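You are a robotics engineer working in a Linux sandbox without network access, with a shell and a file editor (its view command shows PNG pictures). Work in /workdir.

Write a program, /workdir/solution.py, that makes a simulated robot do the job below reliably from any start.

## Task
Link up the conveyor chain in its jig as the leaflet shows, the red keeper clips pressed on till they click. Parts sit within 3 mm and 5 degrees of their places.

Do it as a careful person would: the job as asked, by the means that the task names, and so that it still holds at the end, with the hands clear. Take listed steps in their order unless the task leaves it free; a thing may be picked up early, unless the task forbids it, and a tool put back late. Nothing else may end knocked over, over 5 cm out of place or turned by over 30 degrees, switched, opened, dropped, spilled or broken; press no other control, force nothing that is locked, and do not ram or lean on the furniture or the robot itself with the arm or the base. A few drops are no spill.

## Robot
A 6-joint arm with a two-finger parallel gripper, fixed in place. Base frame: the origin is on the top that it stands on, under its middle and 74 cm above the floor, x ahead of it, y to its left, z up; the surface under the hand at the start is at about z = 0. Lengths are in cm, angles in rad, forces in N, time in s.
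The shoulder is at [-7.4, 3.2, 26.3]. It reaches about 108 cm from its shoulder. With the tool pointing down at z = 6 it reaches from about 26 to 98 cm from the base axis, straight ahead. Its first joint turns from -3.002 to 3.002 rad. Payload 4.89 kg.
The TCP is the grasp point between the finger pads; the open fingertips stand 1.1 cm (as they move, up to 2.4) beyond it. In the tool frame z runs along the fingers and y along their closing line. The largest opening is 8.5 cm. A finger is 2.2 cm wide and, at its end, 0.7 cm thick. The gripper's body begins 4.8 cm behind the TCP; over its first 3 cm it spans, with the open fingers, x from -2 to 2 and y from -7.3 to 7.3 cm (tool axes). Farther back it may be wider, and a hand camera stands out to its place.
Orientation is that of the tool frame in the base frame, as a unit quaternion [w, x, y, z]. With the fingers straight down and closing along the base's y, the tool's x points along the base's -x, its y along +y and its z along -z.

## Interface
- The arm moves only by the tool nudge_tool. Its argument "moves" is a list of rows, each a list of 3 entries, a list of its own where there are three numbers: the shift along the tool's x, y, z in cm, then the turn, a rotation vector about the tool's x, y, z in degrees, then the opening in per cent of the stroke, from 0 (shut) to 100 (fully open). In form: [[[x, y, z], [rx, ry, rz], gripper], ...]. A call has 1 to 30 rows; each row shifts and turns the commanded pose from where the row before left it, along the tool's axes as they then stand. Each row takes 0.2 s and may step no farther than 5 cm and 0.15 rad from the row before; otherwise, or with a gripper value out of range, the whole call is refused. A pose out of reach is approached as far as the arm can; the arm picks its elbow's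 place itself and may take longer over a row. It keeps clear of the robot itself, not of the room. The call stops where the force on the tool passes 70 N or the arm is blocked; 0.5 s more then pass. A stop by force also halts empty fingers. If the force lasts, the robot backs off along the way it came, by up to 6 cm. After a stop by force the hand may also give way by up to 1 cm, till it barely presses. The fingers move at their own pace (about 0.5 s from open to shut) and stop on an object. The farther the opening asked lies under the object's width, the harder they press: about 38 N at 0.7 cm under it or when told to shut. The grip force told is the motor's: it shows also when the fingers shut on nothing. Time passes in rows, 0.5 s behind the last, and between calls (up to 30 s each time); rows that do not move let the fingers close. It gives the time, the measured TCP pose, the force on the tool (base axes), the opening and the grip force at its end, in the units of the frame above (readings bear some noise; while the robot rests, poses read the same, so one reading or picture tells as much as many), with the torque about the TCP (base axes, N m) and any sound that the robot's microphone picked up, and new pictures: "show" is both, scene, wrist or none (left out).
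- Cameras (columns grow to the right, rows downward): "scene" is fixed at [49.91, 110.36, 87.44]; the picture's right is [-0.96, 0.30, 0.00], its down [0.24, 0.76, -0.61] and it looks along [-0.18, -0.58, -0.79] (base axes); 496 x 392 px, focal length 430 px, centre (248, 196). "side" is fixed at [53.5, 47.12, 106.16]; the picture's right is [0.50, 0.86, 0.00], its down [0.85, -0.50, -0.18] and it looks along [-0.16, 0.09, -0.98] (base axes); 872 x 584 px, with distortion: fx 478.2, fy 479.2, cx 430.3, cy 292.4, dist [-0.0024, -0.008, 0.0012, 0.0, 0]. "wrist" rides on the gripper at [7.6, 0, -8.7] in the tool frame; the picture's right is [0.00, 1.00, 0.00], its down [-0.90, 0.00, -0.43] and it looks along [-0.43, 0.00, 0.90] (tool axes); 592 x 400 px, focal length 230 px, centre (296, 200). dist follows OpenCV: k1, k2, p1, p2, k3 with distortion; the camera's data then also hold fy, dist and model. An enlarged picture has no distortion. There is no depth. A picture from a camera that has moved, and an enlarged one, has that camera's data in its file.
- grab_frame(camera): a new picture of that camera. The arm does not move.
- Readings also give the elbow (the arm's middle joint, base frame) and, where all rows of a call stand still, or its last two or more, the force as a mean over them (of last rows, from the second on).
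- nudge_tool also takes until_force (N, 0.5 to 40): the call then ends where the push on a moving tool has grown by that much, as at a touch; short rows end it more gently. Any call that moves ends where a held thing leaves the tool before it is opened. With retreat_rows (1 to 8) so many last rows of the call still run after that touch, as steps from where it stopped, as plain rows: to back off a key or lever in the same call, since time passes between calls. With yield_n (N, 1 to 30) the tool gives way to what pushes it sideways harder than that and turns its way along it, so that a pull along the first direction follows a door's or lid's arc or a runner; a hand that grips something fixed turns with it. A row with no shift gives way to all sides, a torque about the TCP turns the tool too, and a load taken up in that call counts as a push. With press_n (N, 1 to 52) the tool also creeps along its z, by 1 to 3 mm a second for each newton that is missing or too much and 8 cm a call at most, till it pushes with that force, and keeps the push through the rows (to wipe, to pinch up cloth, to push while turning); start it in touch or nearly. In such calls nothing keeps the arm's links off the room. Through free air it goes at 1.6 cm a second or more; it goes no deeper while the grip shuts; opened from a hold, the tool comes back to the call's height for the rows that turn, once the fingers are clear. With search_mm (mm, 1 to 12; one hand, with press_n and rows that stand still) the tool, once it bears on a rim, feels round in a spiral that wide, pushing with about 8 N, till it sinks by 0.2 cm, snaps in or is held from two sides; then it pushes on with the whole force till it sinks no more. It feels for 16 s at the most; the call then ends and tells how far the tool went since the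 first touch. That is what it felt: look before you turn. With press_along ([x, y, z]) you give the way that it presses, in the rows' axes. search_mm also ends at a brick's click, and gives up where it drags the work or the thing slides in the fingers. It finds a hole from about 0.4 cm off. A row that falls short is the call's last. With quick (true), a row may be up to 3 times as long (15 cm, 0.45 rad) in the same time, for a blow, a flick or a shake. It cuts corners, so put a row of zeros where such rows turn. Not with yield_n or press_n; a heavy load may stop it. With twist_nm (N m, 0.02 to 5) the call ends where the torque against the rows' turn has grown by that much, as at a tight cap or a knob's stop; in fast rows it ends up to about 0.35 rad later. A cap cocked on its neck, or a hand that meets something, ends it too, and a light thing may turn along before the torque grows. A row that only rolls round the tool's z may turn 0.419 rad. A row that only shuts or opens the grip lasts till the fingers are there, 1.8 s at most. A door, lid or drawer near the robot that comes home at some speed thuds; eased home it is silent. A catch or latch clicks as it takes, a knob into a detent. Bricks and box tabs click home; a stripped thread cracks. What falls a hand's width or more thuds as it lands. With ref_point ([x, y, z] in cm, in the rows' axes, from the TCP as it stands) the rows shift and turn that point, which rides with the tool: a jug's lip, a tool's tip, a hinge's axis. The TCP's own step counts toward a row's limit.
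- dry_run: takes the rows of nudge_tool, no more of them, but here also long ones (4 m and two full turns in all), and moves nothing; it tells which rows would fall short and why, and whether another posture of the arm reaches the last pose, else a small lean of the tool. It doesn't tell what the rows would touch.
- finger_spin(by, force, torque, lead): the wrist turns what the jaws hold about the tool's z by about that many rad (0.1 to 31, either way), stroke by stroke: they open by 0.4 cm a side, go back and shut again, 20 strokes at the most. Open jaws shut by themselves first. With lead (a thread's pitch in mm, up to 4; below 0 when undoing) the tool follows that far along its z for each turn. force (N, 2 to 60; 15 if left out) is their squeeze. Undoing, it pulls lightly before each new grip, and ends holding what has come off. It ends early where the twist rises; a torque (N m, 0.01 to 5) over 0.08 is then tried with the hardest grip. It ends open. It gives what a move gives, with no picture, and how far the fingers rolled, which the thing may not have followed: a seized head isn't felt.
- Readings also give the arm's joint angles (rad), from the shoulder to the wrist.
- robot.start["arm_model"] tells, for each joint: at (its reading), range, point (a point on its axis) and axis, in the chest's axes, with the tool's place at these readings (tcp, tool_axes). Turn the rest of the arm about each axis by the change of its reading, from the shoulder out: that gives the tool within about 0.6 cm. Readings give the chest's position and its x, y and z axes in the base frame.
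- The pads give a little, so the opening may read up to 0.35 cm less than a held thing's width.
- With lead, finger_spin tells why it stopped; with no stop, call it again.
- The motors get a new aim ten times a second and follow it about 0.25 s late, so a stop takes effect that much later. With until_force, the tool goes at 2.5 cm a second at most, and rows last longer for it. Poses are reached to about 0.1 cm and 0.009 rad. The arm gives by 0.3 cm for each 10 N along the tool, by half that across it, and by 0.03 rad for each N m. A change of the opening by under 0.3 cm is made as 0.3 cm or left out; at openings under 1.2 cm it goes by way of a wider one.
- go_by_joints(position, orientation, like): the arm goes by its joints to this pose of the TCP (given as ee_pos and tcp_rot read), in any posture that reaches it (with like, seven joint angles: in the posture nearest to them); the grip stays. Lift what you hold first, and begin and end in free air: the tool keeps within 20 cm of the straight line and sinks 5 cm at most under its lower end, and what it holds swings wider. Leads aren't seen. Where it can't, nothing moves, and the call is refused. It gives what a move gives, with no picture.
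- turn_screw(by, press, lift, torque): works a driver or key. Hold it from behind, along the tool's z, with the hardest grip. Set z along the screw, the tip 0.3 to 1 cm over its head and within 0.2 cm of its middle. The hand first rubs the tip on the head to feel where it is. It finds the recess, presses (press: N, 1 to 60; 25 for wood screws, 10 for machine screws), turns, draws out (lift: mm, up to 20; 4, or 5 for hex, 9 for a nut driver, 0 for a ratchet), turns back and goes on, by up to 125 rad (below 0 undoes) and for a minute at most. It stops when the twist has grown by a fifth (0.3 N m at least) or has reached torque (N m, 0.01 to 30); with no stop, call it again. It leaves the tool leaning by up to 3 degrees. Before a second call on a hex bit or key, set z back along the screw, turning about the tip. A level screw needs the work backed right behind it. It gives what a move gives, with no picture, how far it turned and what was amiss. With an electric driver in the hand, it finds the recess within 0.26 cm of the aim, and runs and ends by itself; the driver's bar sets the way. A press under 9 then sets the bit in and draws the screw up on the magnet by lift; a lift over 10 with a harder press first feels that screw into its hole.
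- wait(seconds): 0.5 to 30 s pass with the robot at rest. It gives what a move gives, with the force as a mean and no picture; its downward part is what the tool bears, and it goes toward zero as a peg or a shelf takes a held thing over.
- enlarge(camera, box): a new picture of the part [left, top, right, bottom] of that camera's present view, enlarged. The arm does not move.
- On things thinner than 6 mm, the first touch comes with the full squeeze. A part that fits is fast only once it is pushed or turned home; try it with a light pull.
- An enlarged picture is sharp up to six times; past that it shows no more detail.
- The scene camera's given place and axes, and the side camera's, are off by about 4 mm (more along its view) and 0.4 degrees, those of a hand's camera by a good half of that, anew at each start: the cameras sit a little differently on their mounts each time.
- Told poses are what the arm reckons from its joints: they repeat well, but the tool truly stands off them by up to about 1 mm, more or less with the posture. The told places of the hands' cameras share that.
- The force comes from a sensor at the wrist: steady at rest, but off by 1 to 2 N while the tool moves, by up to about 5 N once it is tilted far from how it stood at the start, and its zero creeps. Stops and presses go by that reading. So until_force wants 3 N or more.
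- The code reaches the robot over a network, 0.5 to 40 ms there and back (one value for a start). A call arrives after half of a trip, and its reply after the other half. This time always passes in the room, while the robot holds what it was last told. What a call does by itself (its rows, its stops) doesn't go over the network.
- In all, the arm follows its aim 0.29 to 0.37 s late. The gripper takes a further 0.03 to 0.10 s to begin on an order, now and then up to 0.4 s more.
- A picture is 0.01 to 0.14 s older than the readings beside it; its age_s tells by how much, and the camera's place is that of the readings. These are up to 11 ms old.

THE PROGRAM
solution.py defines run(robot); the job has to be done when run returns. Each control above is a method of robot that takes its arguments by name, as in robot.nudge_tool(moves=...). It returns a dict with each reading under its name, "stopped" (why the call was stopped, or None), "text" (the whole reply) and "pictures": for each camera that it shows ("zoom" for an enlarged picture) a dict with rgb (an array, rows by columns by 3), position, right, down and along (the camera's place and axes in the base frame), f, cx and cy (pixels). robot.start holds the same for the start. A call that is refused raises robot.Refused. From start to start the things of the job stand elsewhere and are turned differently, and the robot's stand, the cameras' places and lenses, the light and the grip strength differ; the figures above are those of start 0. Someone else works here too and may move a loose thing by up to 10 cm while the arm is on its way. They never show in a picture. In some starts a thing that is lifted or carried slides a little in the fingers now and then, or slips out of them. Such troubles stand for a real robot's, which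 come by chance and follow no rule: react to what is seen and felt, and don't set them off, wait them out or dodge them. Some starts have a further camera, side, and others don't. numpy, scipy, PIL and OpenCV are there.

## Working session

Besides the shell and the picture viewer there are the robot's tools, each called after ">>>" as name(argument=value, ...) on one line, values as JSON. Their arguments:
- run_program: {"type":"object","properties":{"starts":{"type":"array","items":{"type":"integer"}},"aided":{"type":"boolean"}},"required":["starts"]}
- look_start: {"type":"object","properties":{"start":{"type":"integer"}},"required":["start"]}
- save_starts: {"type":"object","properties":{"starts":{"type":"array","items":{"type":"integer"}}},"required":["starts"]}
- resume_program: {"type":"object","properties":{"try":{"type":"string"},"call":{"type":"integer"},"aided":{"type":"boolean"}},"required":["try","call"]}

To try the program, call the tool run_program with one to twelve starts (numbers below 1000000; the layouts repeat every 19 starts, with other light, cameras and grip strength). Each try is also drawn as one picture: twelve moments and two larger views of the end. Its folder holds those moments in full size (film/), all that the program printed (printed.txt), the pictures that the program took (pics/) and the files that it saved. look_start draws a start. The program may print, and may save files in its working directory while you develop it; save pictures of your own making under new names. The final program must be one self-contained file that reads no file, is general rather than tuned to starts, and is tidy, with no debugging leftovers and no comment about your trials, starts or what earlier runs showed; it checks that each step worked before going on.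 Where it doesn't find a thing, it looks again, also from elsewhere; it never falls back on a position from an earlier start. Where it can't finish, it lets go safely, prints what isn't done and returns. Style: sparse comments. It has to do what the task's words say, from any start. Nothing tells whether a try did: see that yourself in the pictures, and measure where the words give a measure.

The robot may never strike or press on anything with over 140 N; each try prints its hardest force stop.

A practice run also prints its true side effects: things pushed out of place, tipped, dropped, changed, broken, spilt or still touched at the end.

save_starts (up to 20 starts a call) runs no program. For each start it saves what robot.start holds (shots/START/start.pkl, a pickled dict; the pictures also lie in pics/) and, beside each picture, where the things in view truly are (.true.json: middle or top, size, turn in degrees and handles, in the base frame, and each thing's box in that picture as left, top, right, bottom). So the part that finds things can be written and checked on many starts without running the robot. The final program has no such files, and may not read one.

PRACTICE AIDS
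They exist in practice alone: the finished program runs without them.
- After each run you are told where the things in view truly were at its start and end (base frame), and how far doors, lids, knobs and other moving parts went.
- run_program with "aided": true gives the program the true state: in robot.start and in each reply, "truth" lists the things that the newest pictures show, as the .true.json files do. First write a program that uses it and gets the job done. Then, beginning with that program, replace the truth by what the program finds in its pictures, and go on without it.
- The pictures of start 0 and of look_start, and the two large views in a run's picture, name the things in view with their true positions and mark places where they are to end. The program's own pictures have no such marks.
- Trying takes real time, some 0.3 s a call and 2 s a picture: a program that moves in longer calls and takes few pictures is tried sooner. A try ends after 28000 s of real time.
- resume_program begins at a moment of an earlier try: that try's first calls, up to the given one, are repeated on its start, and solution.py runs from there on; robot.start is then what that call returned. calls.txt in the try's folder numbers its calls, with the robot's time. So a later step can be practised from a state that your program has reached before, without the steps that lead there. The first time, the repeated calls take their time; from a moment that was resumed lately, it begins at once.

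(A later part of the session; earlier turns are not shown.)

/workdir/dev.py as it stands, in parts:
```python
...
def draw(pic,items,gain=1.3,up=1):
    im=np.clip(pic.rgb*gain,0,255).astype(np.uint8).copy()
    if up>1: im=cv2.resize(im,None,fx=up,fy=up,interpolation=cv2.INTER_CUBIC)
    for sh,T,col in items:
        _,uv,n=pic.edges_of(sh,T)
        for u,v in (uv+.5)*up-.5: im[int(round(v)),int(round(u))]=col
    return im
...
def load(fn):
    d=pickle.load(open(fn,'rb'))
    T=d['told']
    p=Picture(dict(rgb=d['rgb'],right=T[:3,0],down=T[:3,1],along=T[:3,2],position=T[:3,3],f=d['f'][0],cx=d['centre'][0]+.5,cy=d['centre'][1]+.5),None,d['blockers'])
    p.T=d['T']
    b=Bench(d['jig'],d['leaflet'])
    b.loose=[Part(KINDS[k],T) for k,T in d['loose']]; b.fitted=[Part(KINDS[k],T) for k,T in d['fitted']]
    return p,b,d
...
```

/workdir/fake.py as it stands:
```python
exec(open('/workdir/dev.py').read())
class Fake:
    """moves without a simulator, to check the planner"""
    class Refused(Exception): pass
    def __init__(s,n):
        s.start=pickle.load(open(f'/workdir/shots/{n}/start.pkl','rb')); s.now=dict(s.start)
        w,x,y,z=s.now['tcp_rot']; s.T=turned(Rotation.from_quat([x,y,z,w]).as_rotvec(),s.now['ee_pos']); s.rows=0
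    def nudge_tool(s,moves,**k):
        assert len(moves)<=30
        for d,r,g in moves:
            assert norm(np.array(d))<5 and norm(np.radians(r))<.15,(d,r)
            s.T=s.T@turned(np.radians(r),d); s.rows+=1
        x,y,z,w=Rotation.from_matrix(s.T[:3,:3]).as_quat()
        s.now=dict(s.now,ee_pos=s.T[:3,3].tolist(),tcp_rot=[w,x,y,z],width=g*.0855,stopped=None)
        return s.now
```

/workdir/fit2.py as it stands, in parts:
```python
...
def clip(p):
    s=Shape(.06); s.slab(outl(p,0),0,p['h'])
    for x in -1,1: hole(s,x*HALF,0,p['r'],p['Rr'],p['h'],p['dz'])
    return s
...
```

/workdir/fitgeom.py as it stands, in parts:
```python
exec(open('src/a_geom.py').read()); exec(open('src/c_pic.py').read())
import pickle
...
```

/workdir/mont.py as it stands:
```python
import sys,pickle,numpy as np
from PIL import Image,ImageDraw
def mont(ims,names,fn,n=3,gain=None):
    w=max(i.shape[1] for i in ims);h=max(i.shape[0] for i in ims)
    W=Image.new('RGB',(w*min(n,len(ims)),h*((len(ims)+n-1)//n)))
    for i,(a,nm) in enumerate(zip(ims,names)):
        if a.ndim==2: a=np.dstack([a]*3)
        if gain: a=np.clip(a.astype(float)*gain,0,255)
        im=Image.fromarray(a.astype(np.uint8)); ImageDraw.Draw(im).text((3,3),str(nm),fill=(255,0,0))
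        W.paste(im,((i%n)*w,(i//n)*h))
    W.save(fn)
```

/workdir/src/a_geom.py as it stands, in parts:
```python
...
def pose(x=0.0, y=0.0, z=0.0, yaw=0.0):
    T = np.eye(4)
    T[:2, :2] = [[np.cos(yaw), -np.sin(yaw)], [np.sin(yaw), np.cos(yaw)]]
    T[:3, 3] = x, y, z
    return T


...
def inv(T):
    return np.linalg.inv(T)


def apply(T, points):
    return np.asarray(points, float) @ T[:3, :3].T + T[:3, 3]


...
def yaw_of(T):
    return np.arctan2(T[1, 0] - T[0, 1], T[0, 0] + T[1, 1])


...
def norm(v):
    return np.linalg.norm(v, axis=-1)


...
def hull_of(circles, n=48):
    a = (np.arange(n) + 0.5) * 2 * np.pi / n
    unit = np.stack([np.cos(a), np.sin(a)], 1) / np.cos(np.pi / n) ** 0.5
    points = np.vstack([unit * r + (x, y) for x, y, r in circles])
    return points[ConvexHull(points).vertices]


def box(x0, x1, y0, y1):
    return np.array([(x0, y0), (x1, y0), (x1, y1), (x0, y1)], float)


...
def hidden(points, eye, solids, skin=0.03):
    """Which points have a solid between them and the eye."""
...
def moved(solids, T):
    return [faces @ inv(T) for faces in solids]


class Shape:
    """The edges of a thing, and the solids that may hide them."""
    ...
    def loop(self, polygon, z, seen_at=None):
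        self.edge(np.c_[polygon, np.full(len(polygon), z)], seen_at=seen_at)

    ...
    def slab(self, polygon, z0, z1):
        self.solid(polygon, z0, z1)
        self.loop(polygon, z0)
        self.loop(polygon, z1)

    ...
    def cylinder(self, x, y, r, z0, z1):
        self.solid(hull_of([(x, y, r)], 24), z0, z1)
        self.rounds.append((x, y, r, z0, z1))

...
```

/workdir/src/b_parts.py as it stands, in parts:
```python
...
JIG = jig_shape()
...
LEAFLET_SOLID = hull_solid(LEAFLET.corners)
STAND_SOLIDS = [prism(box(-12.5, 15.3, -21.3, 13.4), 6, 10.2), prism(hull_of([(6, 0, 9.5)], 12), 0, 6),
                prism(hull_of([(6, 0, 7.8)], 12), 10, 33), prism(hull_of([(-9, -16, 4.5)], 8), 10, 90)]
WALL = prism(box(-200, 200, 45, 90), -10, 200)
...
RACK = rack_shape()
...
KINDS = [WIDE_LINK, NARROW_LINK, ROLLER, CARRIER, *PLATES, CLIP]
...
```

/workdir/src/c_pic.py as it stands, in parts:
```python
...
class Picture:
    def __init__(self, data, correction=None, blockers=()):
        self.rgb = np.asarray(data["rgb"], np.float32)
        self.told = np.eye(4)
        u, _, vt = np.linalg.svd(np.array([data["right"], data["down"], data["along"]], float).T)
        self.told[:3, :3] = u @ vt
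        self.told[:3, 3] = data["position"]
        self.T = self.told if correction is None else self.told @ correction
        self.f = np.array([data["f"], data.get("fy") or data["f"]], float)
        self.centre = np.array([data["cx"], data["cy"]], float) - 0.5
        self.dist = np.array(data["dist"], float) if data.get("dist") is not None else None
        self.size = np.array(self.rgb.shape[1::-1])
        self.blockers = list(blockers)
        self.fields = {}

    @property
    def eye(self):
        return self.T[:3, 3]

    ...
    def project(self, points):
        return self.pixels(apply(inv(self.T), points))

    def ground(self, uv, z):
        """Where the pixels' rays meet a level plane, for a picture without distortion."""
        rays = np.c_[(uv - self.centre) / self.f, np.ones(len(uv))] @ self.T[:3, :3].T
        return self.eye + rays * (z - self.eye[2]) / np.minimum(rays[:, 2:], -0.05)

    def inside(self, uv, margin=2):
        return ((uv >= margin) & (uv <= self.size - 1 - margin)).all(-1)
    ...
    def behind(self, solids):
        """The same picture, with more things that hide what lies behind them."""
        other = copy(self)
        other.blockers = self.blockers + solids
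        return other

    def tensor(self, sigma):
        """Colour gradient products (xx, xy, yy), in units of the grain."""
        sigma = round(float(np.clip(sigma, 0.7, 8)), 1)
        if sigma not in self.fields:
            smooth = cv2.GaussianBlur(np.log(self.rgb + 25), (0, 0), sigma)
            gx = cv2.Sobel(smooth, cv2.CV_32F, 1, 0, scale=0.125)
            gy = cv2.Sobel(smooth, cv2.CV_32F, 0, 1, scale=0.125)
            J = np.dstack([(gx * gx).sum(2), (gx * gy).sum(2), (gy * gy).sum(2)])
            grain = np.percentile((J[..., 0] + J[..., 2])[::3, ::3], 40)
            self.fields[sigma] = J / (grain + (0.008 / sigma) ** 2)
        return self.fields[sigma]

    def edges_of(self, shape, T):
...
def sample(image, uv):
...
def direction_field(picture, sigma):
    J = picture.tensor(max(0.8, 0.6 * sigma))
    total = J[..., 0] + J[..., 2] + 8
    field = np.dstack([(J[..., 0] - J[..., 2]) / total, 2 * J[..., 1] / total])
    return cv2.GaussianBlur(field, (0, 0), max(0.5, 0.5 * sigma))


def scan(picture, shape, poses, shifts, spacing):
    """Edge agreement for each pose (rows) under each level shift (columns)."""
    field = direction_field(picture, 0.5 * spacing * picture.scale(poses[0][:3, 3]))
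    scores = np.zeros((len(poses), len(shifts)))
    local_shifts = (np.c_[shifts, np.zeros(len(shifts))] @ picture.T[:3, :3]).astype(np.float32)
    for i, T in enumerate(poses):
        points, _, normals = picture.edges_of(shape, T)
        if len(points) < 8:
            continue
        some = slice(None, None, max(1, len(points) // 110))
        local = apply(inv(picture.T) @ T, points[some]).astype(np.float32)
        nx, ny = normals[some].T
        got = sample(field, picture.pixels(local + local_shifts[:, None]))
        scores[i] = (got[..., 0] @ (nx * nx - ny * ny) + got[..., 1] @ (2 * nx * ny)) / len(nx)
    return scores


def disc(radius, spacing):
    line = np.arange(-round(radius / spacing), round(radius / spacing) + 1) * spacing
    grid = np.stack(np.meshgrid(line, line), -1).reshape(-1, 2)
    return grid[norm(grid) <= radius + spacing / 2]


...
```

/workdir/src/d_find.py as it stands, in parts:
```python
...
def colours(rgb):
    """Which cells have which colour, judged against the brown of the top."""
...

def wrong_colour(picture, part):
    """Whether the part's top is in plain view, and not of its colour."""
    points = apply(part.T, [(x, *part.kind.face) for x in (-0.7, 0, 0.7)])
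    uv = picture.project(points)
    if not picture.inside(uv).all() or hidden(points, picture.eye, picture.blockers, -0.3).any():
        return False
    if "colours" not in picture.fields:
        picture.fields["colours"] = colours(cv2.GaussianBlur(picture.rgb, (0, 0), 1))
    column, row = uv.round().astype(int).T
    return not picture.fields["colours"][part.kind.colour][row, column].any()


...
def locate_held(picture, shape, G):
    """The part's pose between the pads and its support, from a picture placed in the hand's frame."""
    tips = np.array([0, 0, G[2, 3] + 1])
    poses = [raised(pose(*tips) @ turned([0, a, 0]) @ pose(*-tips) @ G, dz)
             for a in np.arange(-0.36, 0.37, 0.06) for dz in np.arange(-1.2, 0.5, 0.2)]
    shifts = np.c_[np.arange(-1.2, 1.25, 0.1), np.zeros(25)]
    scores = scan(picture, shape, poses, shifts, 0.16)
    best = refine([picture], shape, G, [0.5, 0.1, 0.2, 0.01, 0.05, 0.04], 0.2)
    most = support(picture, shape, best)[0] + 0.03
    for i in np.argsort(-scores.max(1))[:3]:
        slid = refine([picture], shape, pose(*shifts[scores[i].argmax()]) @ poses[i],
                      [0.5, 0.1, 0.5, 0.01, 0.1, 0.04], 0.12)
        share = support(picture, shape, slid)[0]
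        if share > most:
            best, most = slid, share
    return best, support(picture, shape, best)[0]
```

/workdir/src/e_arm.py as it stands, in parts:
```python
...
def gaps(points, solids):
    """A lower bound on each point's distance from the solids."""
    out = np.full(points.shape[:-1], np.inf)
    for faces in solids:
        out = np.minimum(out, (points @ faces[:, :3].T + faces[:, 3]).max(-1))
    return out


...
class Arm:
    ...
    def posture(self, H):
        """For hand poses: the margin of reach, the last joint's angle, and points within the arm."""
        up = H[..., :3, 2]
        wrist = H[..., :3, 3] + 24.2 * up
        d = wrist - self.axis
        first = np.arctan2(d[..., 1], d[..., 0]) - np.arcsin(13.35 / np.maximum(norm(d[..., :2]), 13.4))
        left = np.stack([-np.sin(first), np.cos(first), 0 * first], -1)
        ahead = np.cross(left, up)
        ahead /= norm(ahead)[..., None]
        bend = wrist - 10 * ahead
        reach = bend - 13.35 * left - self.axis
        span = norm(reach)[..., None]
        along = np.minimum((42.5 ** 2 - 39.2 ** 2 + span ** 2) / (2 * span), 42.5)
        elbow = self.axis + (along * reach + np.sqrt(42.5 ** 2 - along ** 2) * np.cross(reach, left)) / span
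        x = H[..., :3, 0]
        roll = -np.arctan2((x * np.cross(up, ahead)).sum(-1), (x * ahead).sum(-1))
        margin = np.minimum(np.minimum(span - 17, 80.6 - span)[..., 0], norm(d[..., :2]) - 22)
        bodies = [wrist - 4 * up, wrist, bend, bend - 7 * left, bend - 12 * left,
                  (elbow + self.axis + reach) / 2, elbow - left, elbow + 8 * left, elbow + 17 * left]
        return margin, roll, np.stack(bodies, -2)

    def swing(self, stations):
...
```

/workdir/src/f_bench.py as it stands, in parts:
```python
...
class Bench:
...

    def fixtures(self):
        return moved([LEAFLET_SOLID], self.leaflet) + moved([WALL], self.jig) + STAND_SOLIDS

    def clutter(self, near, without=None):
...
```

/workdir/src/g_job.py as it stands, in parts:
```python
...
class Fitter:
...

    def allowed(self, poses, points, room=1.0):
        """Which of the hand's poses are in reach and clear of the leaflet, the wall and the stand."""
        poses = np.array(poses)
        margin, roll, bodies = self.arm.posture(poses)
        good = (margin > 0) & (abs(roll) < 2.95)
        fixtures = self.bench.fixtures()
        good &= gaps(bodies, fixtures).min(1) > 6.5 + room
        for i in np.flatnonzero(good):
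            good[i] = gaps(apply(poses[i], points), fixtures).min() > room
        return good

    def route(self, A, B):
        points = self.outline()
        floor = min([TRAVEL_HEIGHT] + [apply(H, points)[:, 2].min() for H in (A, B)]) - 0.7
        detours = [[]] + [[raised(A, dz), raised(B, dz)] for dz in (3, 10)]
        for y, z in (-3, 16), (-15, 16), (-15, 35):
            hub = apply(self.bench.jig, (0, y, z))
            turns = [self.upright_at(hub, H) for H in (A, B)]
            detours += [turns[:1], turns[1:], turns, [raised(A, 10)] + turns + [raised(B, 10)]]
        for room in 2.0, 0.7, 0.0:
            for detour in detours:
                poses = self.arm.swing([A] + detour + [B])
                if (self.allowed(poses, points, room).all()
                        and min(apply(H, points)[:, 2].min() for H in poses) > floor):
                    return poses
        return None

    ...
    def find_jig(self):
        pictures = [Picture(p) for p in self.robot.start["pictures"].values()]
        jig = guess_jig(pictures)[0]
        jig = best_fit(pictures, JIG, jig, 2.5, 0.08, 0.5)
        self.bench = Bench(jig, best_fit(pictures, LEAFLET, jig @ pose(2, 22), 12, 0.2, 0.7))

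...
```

```bash
cd /workdir; cat > t26.py <<'E'
exec(open('fake.py').read())
def dbg_picture(*a,**k): pass
def dbg_call(*a,**k): pass
for s in 37,38:
    r=Fake(s); j=Fitter(r); j.find_jig(); print(s,r.start['pictures'].keys(),j.bench.jig[:3,3],np.degrees(yaw_of(j.bench.jig)),(inv(j.bench.jig)@j.bench.leaflet)[:3,3])
    for H in j.arm.hand, j.bench.jig@pose(0,0,4,np.pi/2):
        m,roll,b=j.arm.posture(H); print(m,roll); print(np.array([gaps(b,[f]) for f in j.bench.fixtures()]).round(0))
E
python t26.py
```

```text
37 dict_keys(['scene', 'wrist', 'side']) [ 27.757 -54.623   0.   ] -90.17799199194225 [-0.975 24.176  0.   ]
25.703451680158906 -1.5179602756194976
[[52. 54. 55. 61. 65. 70. 76. 68. 60.]
 [51. 51. 52. 59. 64. 66. 68. 59. 50.]
 [42. 46. 46. 46. 46. 52. 59. 59. 59.]
 [46. 50. 50. 50. 50. 56. 63. 63. 63.]
 [39. 39. 30. 28. 28. 29. 36. 36. 36.]
 [38. 38. 31. 26. 22. 12. 18. 24. 31.]]
30.289675726680983 -1.41766669335093
[[33. 35. 36. 42. 46. 57. 68. 60. 52.]
 [45. 45. 47. 53. 58. 61. 64. 55. 46.]
 [33. 33. 23. 24. 25. 34. 50. 50. 50.]
 [49. 49. 40. 37. 37. 38. 55. 55. 55.]
 [51. 51. 41. 39. 39. 28. 28. 28. 28.]
 [49. 49. 41. 37. 34. 24. 15. 22. 31.]]
38 dict_keys(['scene', 'wrist', 'side']) [22.622 54.904  0.   ] 89.80461447861695 [-0.367 23.787  0.   ]
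19.14024914849204 1.722376276644668
[[37. 41. 41. 41. 41. 41. 44. 45. 46.]
 [ 9.  9. 11. 18. 23. 27. 31. 22. 13.]
 [53. 57. 57. 57. 57. 57. 57. 57. 57.]
 [57. 61. 61. 61. 61. 62. 62. 62. 62.]
 [33. 34. 34. 34. 34. 35. 35. 35. 35.]
 [48. 48. 38. 39. 40. 23. 13.  5. -1.]]
28.799325719055254 -2.09650728063047
[[32. 34. 30. 35. 39. 44. 48. 41. 35.]
 [45. 45. 40. 46. 50. 46. 42. 34. 26.]
 [42. 42. 33. 29. 27. 34. 51. 51. 51.]
 [47. 47. 37. 36. 36. 39. 55. 55. 55.]
 [48. 48. 39. 38. 38. 27. 28. 28. 28.]
 [68. 68. 58. 60. 62. 52. 41. 39. 41.]]
```

```bash
cd /workdir; cat > t27.py <<'E'
exec(open('dev.py').read())
ims=[];names=[]
for s in map(int,sys.argv[2:]):
    st=pickle.load(open(f'shots/{s}/start.pkl','rb'))
    print(s,st['ee_pos'],st['elbow'],list(st['pictures']))
    q=Picture(st['pictures'][sys.argv[1]]); sh=Shape(0.5)
    sh.cylinder(-9,-16,4.5,10,90); sh.slab(box(-12.5,15.3,-21.3,13.4),6,10.2); sh.loop(hull_of([(-9,-16,4.5)]),90)
    ims.append(cv2.resize(draw(q,[(sh,np.eye(4),(255,0,0))]),(520,380),interpolation=cv2.INTER_AREA)); names.append(str(s))
mont(ims,names,'tmp/a.png',3)
E
python t27.py side 37 38 47 48 49 50 51 52 53
```

```text
37 [21.75, -44.99, 31.98] [6.6, 1.41, 68.81] ['scene', 'wrist', 'side']
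38 [-13.0, 36.52, 43.29] [6.82, -10.3, 67.48] ['scene', 'wrist', 'side']
47 [59.74, 23.54, 28.24] [16.6, 2.71, 67.38] ['scene', 'wrist', 'side']
48 [-6.43, 64.28, 27.5] [5.6, 17.28, 65.1] ['scene', 'wrist', 'side']
49 [47.68, 8.43, 27.53] [1.1, 1.29, 68.49] ['scene', 'wrist', 'side']
50 [40.09, 17.83, 32.1] [-5.61, -0.8, 67.19] ['scene', 'wrist', 'side']
51 [49.81, -31.52, 24.34] [11.8, -5.91, 68.0] ['scene', 'wrist', 'side']
52 [60.91, -9.49, 28.22] [13.69, -2.6, 68.01] ['scene', 'wrist', 'side']
53 [59.29, -11.09, 29.84] [11.9, -2.09, 68.29] ['scene', 'wrist', 'side']
```

View /workdir/tmp/a.png

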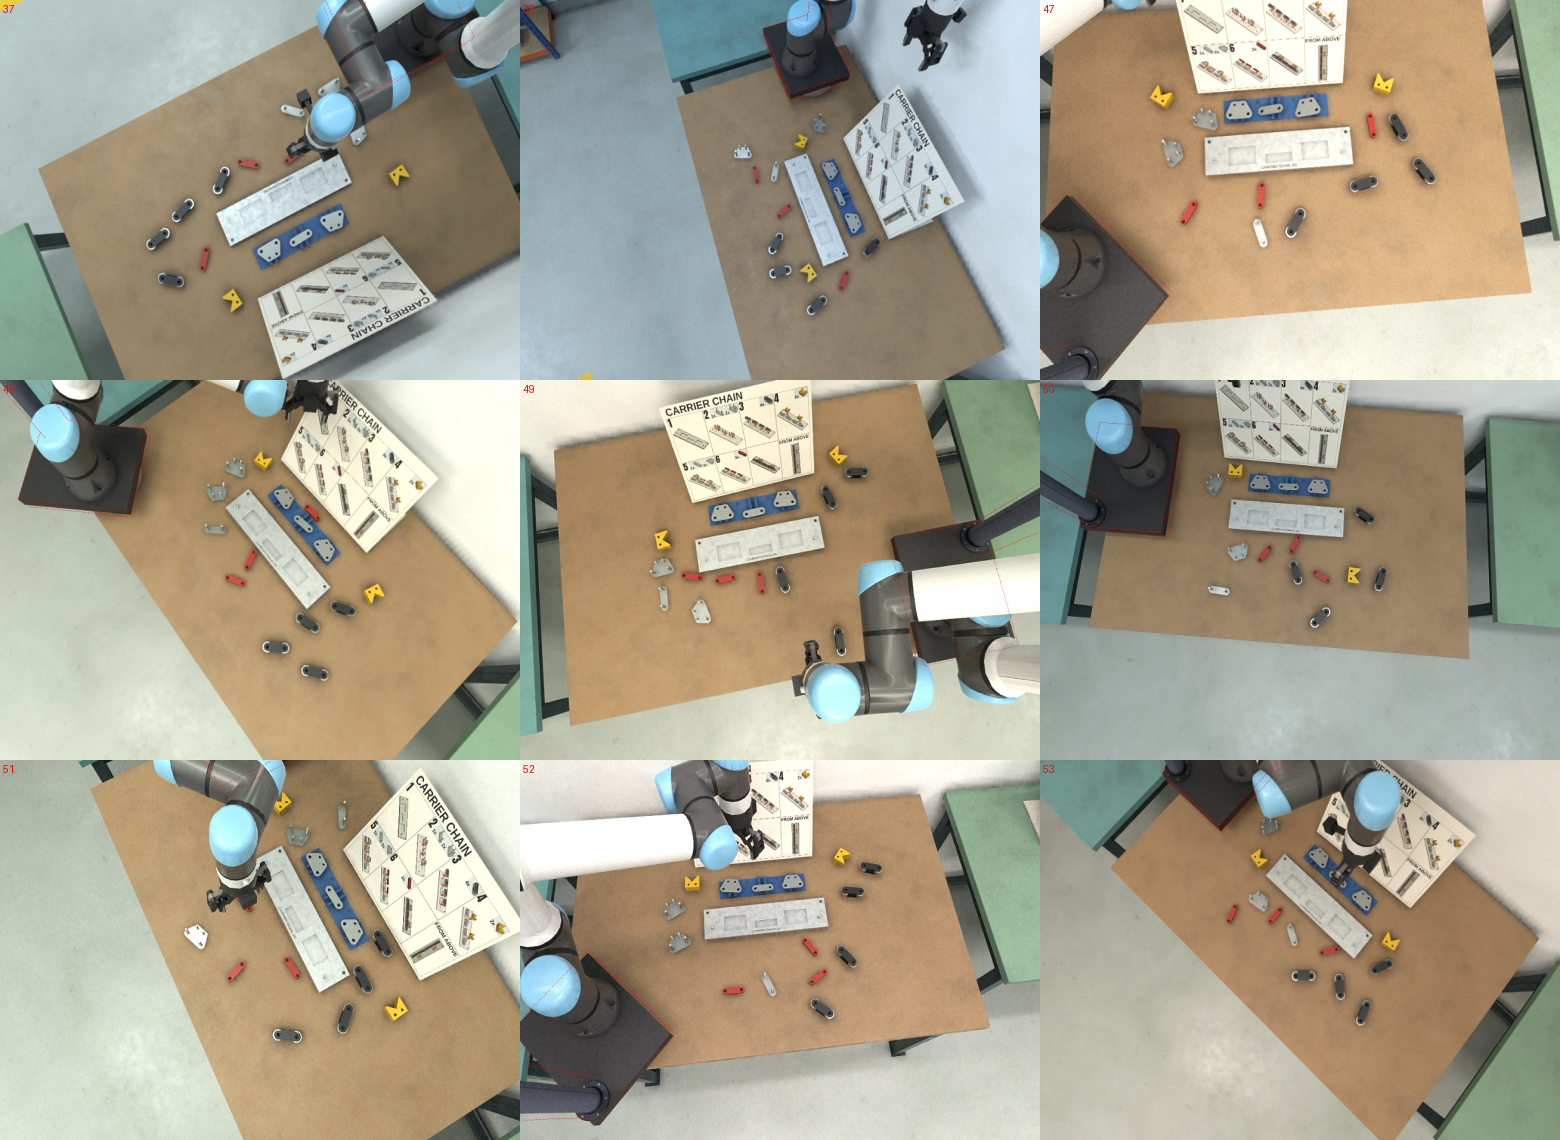

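```bash
cd /workdir; python - <<'E'
from PIL import Image
fs=['shots/38/pics/000_side.png','shots/38/pics/000_scene.png','shots/37/pics/000_scene.png','shots/49/pics/000_scene.png']
im=Image.new('RGB',(1500,1000))
for i,f in enumerate(fs): im.paste(Image.open(f).resize((750,500)),(i%2*750,i//2*500))
im.save('tmp/a.png')
E
```

```text
(no output)
```

View /workdir/tmp/a.png

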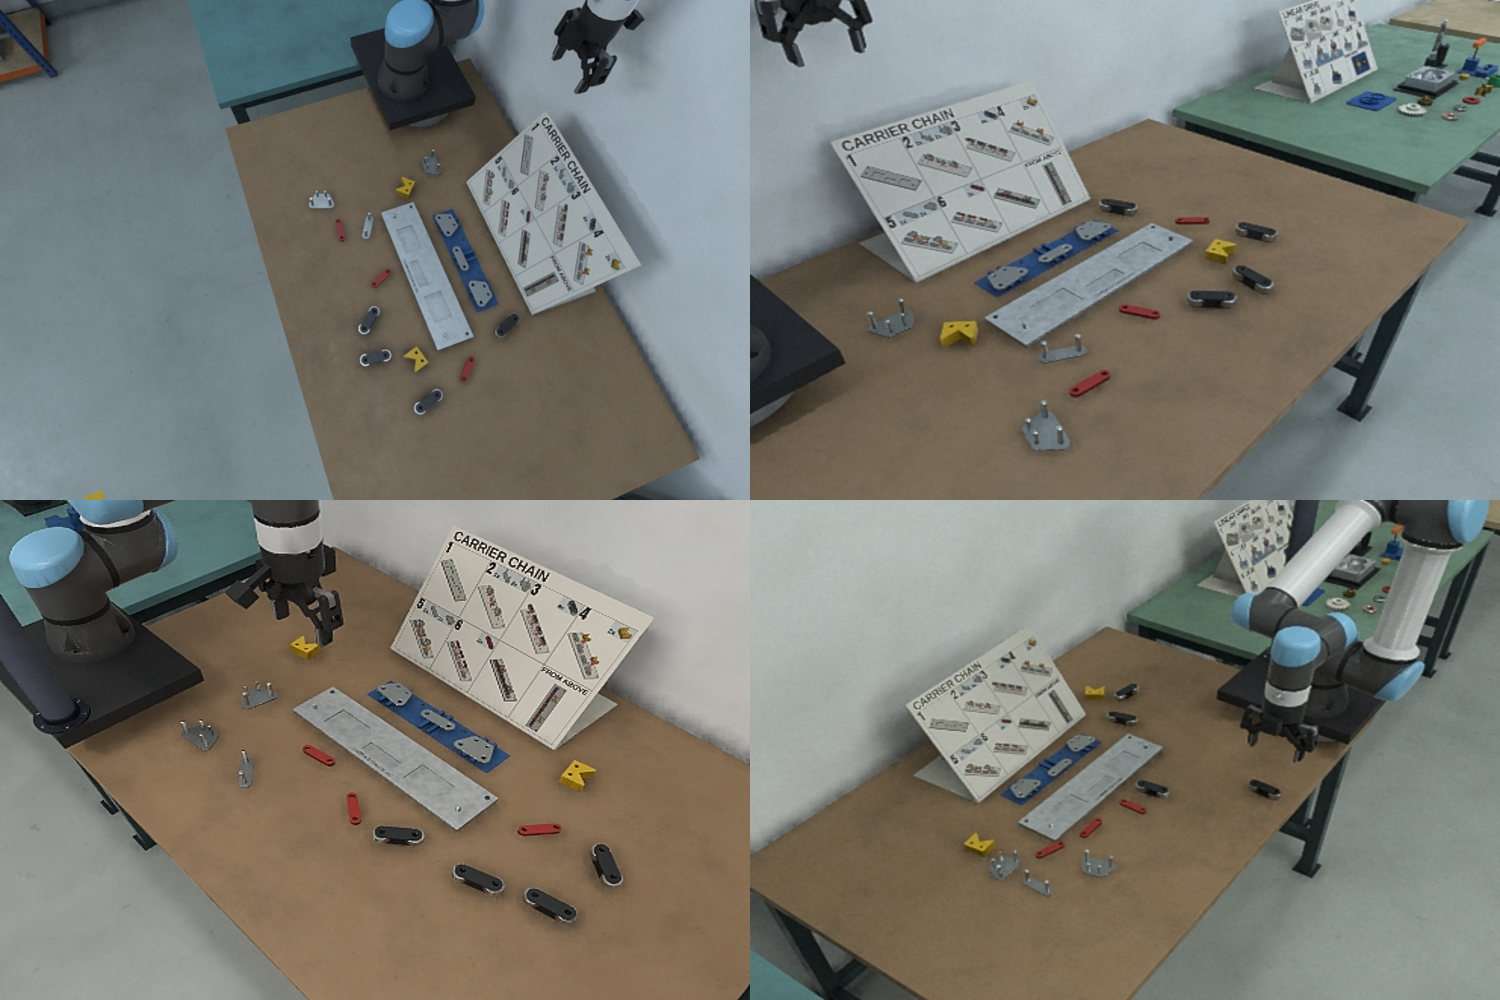

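```bash
cd /workdir; python - <<'E'
p='src/e_arm.py'; s=open(p).read()
s=s.replace('''the last joint's angle, and points within the arm."""''','''the last joint's angle, points in the wrist and in the elbow."""''')
s=s.replace('''        bodies = [wrist - 4 * up, wrist, bend, bend - 7 * left, bend - 12 * left,
                  (elbow + self.axis + reach) / 2, elbow - left, elbow + 8 * left, elbow + 17 * left]
        return margin, roll, np.stack(bodies, -2)
''','''        return (margin, roll, np.stack([wrist - 4 * up, wrist, bend, bend - 7 * left, bend - 12 * left], -2),
                np.stack([(elbow + self.axis + reach) / 2, elbow - left, elbow + 17 * left], -2))
''')
open(p,'w').write(s)
p='src/f_bench.py'; s=open(p).read()
s=s.replace('''    def fixtures(self):
        return moved([LEAFLET_SOLID], self.leaflet) + moved([WALL], self.jig) + STAND_SOLIDS
''','''    def backdrop(self):
        return moved([LEAFLET_SOLID], self.leaflet) + moved([WALL], self.jig)

    def fixtures(self):
        return self.backdrop() + STAND_SOLIDS
''')
open(p,'w').write(s)
p='src/g_job.py'; s=open(p).read()
old=s[s.index("    def allowed(self"):s.index("    def route(self")]
new='''    def clearance(self, poses, points):
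        """How far the arm keeps from the leaflet, the wall and the stand at each pose; below 0 out of reach."""
        poses = np.array(poses)
        margin, roll, wrist, elbow = self.arm.posture(poses)
        fixtures = self.bench.fixtures()
        clear = np.min([20 * margin, 200 * (2.95 - abs(roll)), gaps(wrist, fixtures).min(1) - 6.5,
                        gaps(elbow, self.bench.backdrop()).min(1) - 8], 0)
        for i in np.flatnonzero(clear > -1):
            clear[i] = min(clear[i], gaps(apply(poses[i], points), fixtures).min())
        return clear

    def allowed(self, poses, points, room=1.0):
        return self.clearance(poses, points) > room

'''
s=s.replace(old,new)
s=s.replace('''        for room in 2.0, 0.7, 0.0:
''','''        for room in 2.0, 0.7, min(self.clearance([A], points)[0] - 0.3, 0.0):
''')
open(p,'w').write(s)

p='src/c_pic.py'; s=open(p).read()
s=s.replace('''        self.fields = {}

    @property''','''        self.fields = {}
        self.wanted = 1.0

    @property''')
s=s.replace('''    def ground(self, uv, z):
        """Where the pixels' rays meet a level plane, for a picture without distortion."""
        rays = np.c_[(uv - self.centre) / self.f, np.ones(len(uv))] @ self.T[:3, :3].T
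        return self.eye + rays * (z - self.eye[2]) / np.minimum(rays[:, 2:], -0.05)

''','')
s=s.replace("self.fields[sigma] = J / (grain + (0.008 / sigma) ** 2)","self.fields[sigma] = self.wanted * J / (grain + (0.008 / sigma) ** 2)")
s=s.replace('''    """Edge agreement for each pose (rows) under each level shift (columns)."""''','''    """Edge agreement for each pose (rows) under each shift (columns)."""''')
s=s.replace("(np.c_[shifts, np.zeros(len(shifts))] @ picture.T[:3, :3])","(shifts @ picture.T[:3, :3])")
s=s.replace("grid = np.stack(np.meshgrid(line, line), -1).reshape(-1, 2)","grid = np.stack(np.meshgrid(line, line, [0.0]), -1).reshape(-1, 3)")
open(p,'w').write(s)
p='src/d_find.py'; s=open(p).read()
s=s.replace("shifts = np.c_[np.arange(-1.2, 1.25, 0.1), np.zeros(25)]","shifts = np.outer(np.arange(-1.2, 1.25, 0.1), (1, 0, 0))")
s=s.replace('''    if "colours" not in picture.fields:
        picture.fields["colours"] = colours(cv2.GaussianBlur(picture.rgb, (0, 0), 1))
    column, row = uv.round().astype(int).T
    return not picture.fields["colours"][part.kind.colour][row, column].any()
''','''    column, row = uv.round().astype(int).T
    return not coloured(picture, part.kind.colour)[row, column].any()
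''')
s=s.replace('''def wrong_colour(picture, part):''','''def coloured(picture, colour):
    if "colours" not in picture.fields:
        picture.fields["colours"] = colours(cv2.GaussianBlur(picture.rgb, (0, 0), 1))
    return picture.fields["colours"][colour]


def wrong_colour(picture, part):''')
open(p,'w').write(s)
E
mv src/e_arm.py src/f_arm.py; mv src/f_bench.py src/g_bench.py; mv src/g_job.py src/h_job.py
cat > src/e_stray.py <<'E'


# ---------------------------------------------------------------- parts that have fallen

def unexplained(picture, things, colour, place):
    """The picture with only those edges that lie by the colour and belong to none of the (shape, pose)."""
    scale = picture.scale(place)
    known = np.zeros(picture.rgb.shape[:2] + (2,), np.float32)
    picture_behind = picture.behind([s for shape, T in things for s in moved(shape.solids, T)])
    for shape, T in things:
        _, uv, normals = picture_behind.edges_of(shape, T)
        column, row = uv.round().astype(int).T
        known[row, column] = normals
    distance, nearest = ndimage.distance_transform_edt(~known.any(2), return_indices=True)
    nx, ny = np.moveaxis(known[tuple(nearest)], -1, 0)
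    xx, xy, yy = np.moveaxis(picture.tensor(1.2), -1, 0)
    explained = (distance < 0.2 * scale) & (xx * nx * nx + 2 * xy * nx * ny + yy * ny * ny > 0.8 * (xx + yy))
    patch = ndimage.binary_opening(coloured(picture, colour if colour in ("red", "yellow") else "grey"))
    near = ndimage.distance_transform_edt(~patch) < 0.25 * scale
    other = copy(picture_behind)
    other.fields = {"colours": picture.fields["colours"]}
    other.wanted = (near & ~explained).astype(np.float32)[..., None]
    return other


def busy_places(pictures, place, radius):
    """The places around one where the pictures agree on the most edges, and how many."""
    cell = 0.25
    line = np.arange(-radius - 3, radius + 3, cell)
    grid = place * (1, 1, 0) + np.stack(np.meshgrid(line, line, [2.0]), -1)[:, :, 0]
    density = 0
    for picture in pictures:
        edges = norm(direction_field(picture, 1.5))
        edges = sample(cv2.GaussianBlur(edges, (0, 0), 0.5 * cell * picture.scale(place)), picture.project(grid))
        seen = ~hidden(grid.reshape(-1, 3), picture.eye, picture.masks, -0.8).reshape(edges.shape)
        density = density + np.sqrt(cv2.GaussianBlur(edges * seen, (0, 0), 1.6 / cell))
    peaks = (density == ndimage.maximum_filter(density, 17)) & (norm((grid - place)[..., :2]) < radius)
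    order = np.argsort(-density[peaks])
    return grid[peaks][order], density[peaks][order] / len(pictures)
E
cat > t28.py <<'E'
exec(open('dev.py').read())
def cases(pat='runs/017_*/drop*.pkl'):
    for f in sorted(glob.glob(pat)):
        t=pickle.load(open(f,'rb')); r=f.rsplit('/',1)[0]
        ps=[]
        for n in range(t['last']-2,t['last']+1):
            g=glob.glob(f'{r}/p{n:03d}_close.pkl')
            if g: p,b,d=load(g[0]); ps.append(p)
        yield f'{r[-2:]}:{t["last"]}',t,ps,b,d
if __name__=='__main__' and len(sys.argv)>1 and sys.argv[1]=='show':
  ims=[];names=[]
  for name,t,ps,b,d in cases():
    kind=KINDS[t['kind']]
    things_=[(JIG,b.jig),(RACK,b.jig)]+[(q.kind.shape,q.T) for q in b.loose+b.fitted]
    us=[]
    for p in ps:
        u=unexplained(p,things_,kind.colour,d['place']); u.masks=p.blockers+b.fixtures(); us.append(u)
    pl,de=busy_places(us,d['place'],10)
    print(name,kind.name,len(ps),round(ps[0].scale(d['place'])),norm((pl-t['centre'])[:3,:2]),de[:3])
    if kind.colour in('steel','black') and len(ims)<12:
        u=us[1]; e=np.clip(norm(direction_field(u,1.5))*255,0,255).astype(np.uint8)
        ims+=[np.clip(u.rgb*1.2,0,255).astype(np.uint8),np.dstack([e]*3)]; names+=[name,name]
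  mont([cv2.resize(i,(444,300),interpolation=cv2.INTER_AREA) for i in ims],names,'tmp/a.png',4)
E
python t28.py show
```

```text
34:24 wide pin link 3 18 [1.825 8.872] [0.539 0.443]
34:29 roller link 3 18 [ 0.693 10.164] [0.661 0.226]
34:34 vee carrier 3 18 [0.136] [0.519]
39:50 narrow side plate 3 18 [ 2.857  2.797 10.4  ] [0.503 0.481 0.48 ]
39:55 keeper clip 3 18 [0.96] [0.455]
39:60 keeper clip 3 18 [1.644 9.356] [0.487 0.173]
42:43 narrow side plate 3 18 [3.135] [0.493]
42:48 keeper clip 3 18 [ 1.662 13.288 13.263] [0.416 0.    0.   ]
42:53 keeper clip 3 18 [0.052] [0.426]
43:35 roller link 3 18 [2.169] [0.624]
43:40 narrow side plate 3 18 [0.748] [0.56]
43:45 vee carrier 3 18 [ 0.254 15.574 15.327] [0.542 0.    0.   ]
44:38 vee carrier 3 18 [ 0.7   11.567] [0.532 0.267]
44:43 narrow side plate 3 18 [11.167  1.509] [0.497 0.423]
44:48 keeper clip 3 18 [1.354] [0.468]
45:58 narrow side plate 3 18 [ 3.415 12.092] [0.541 0.422]
```

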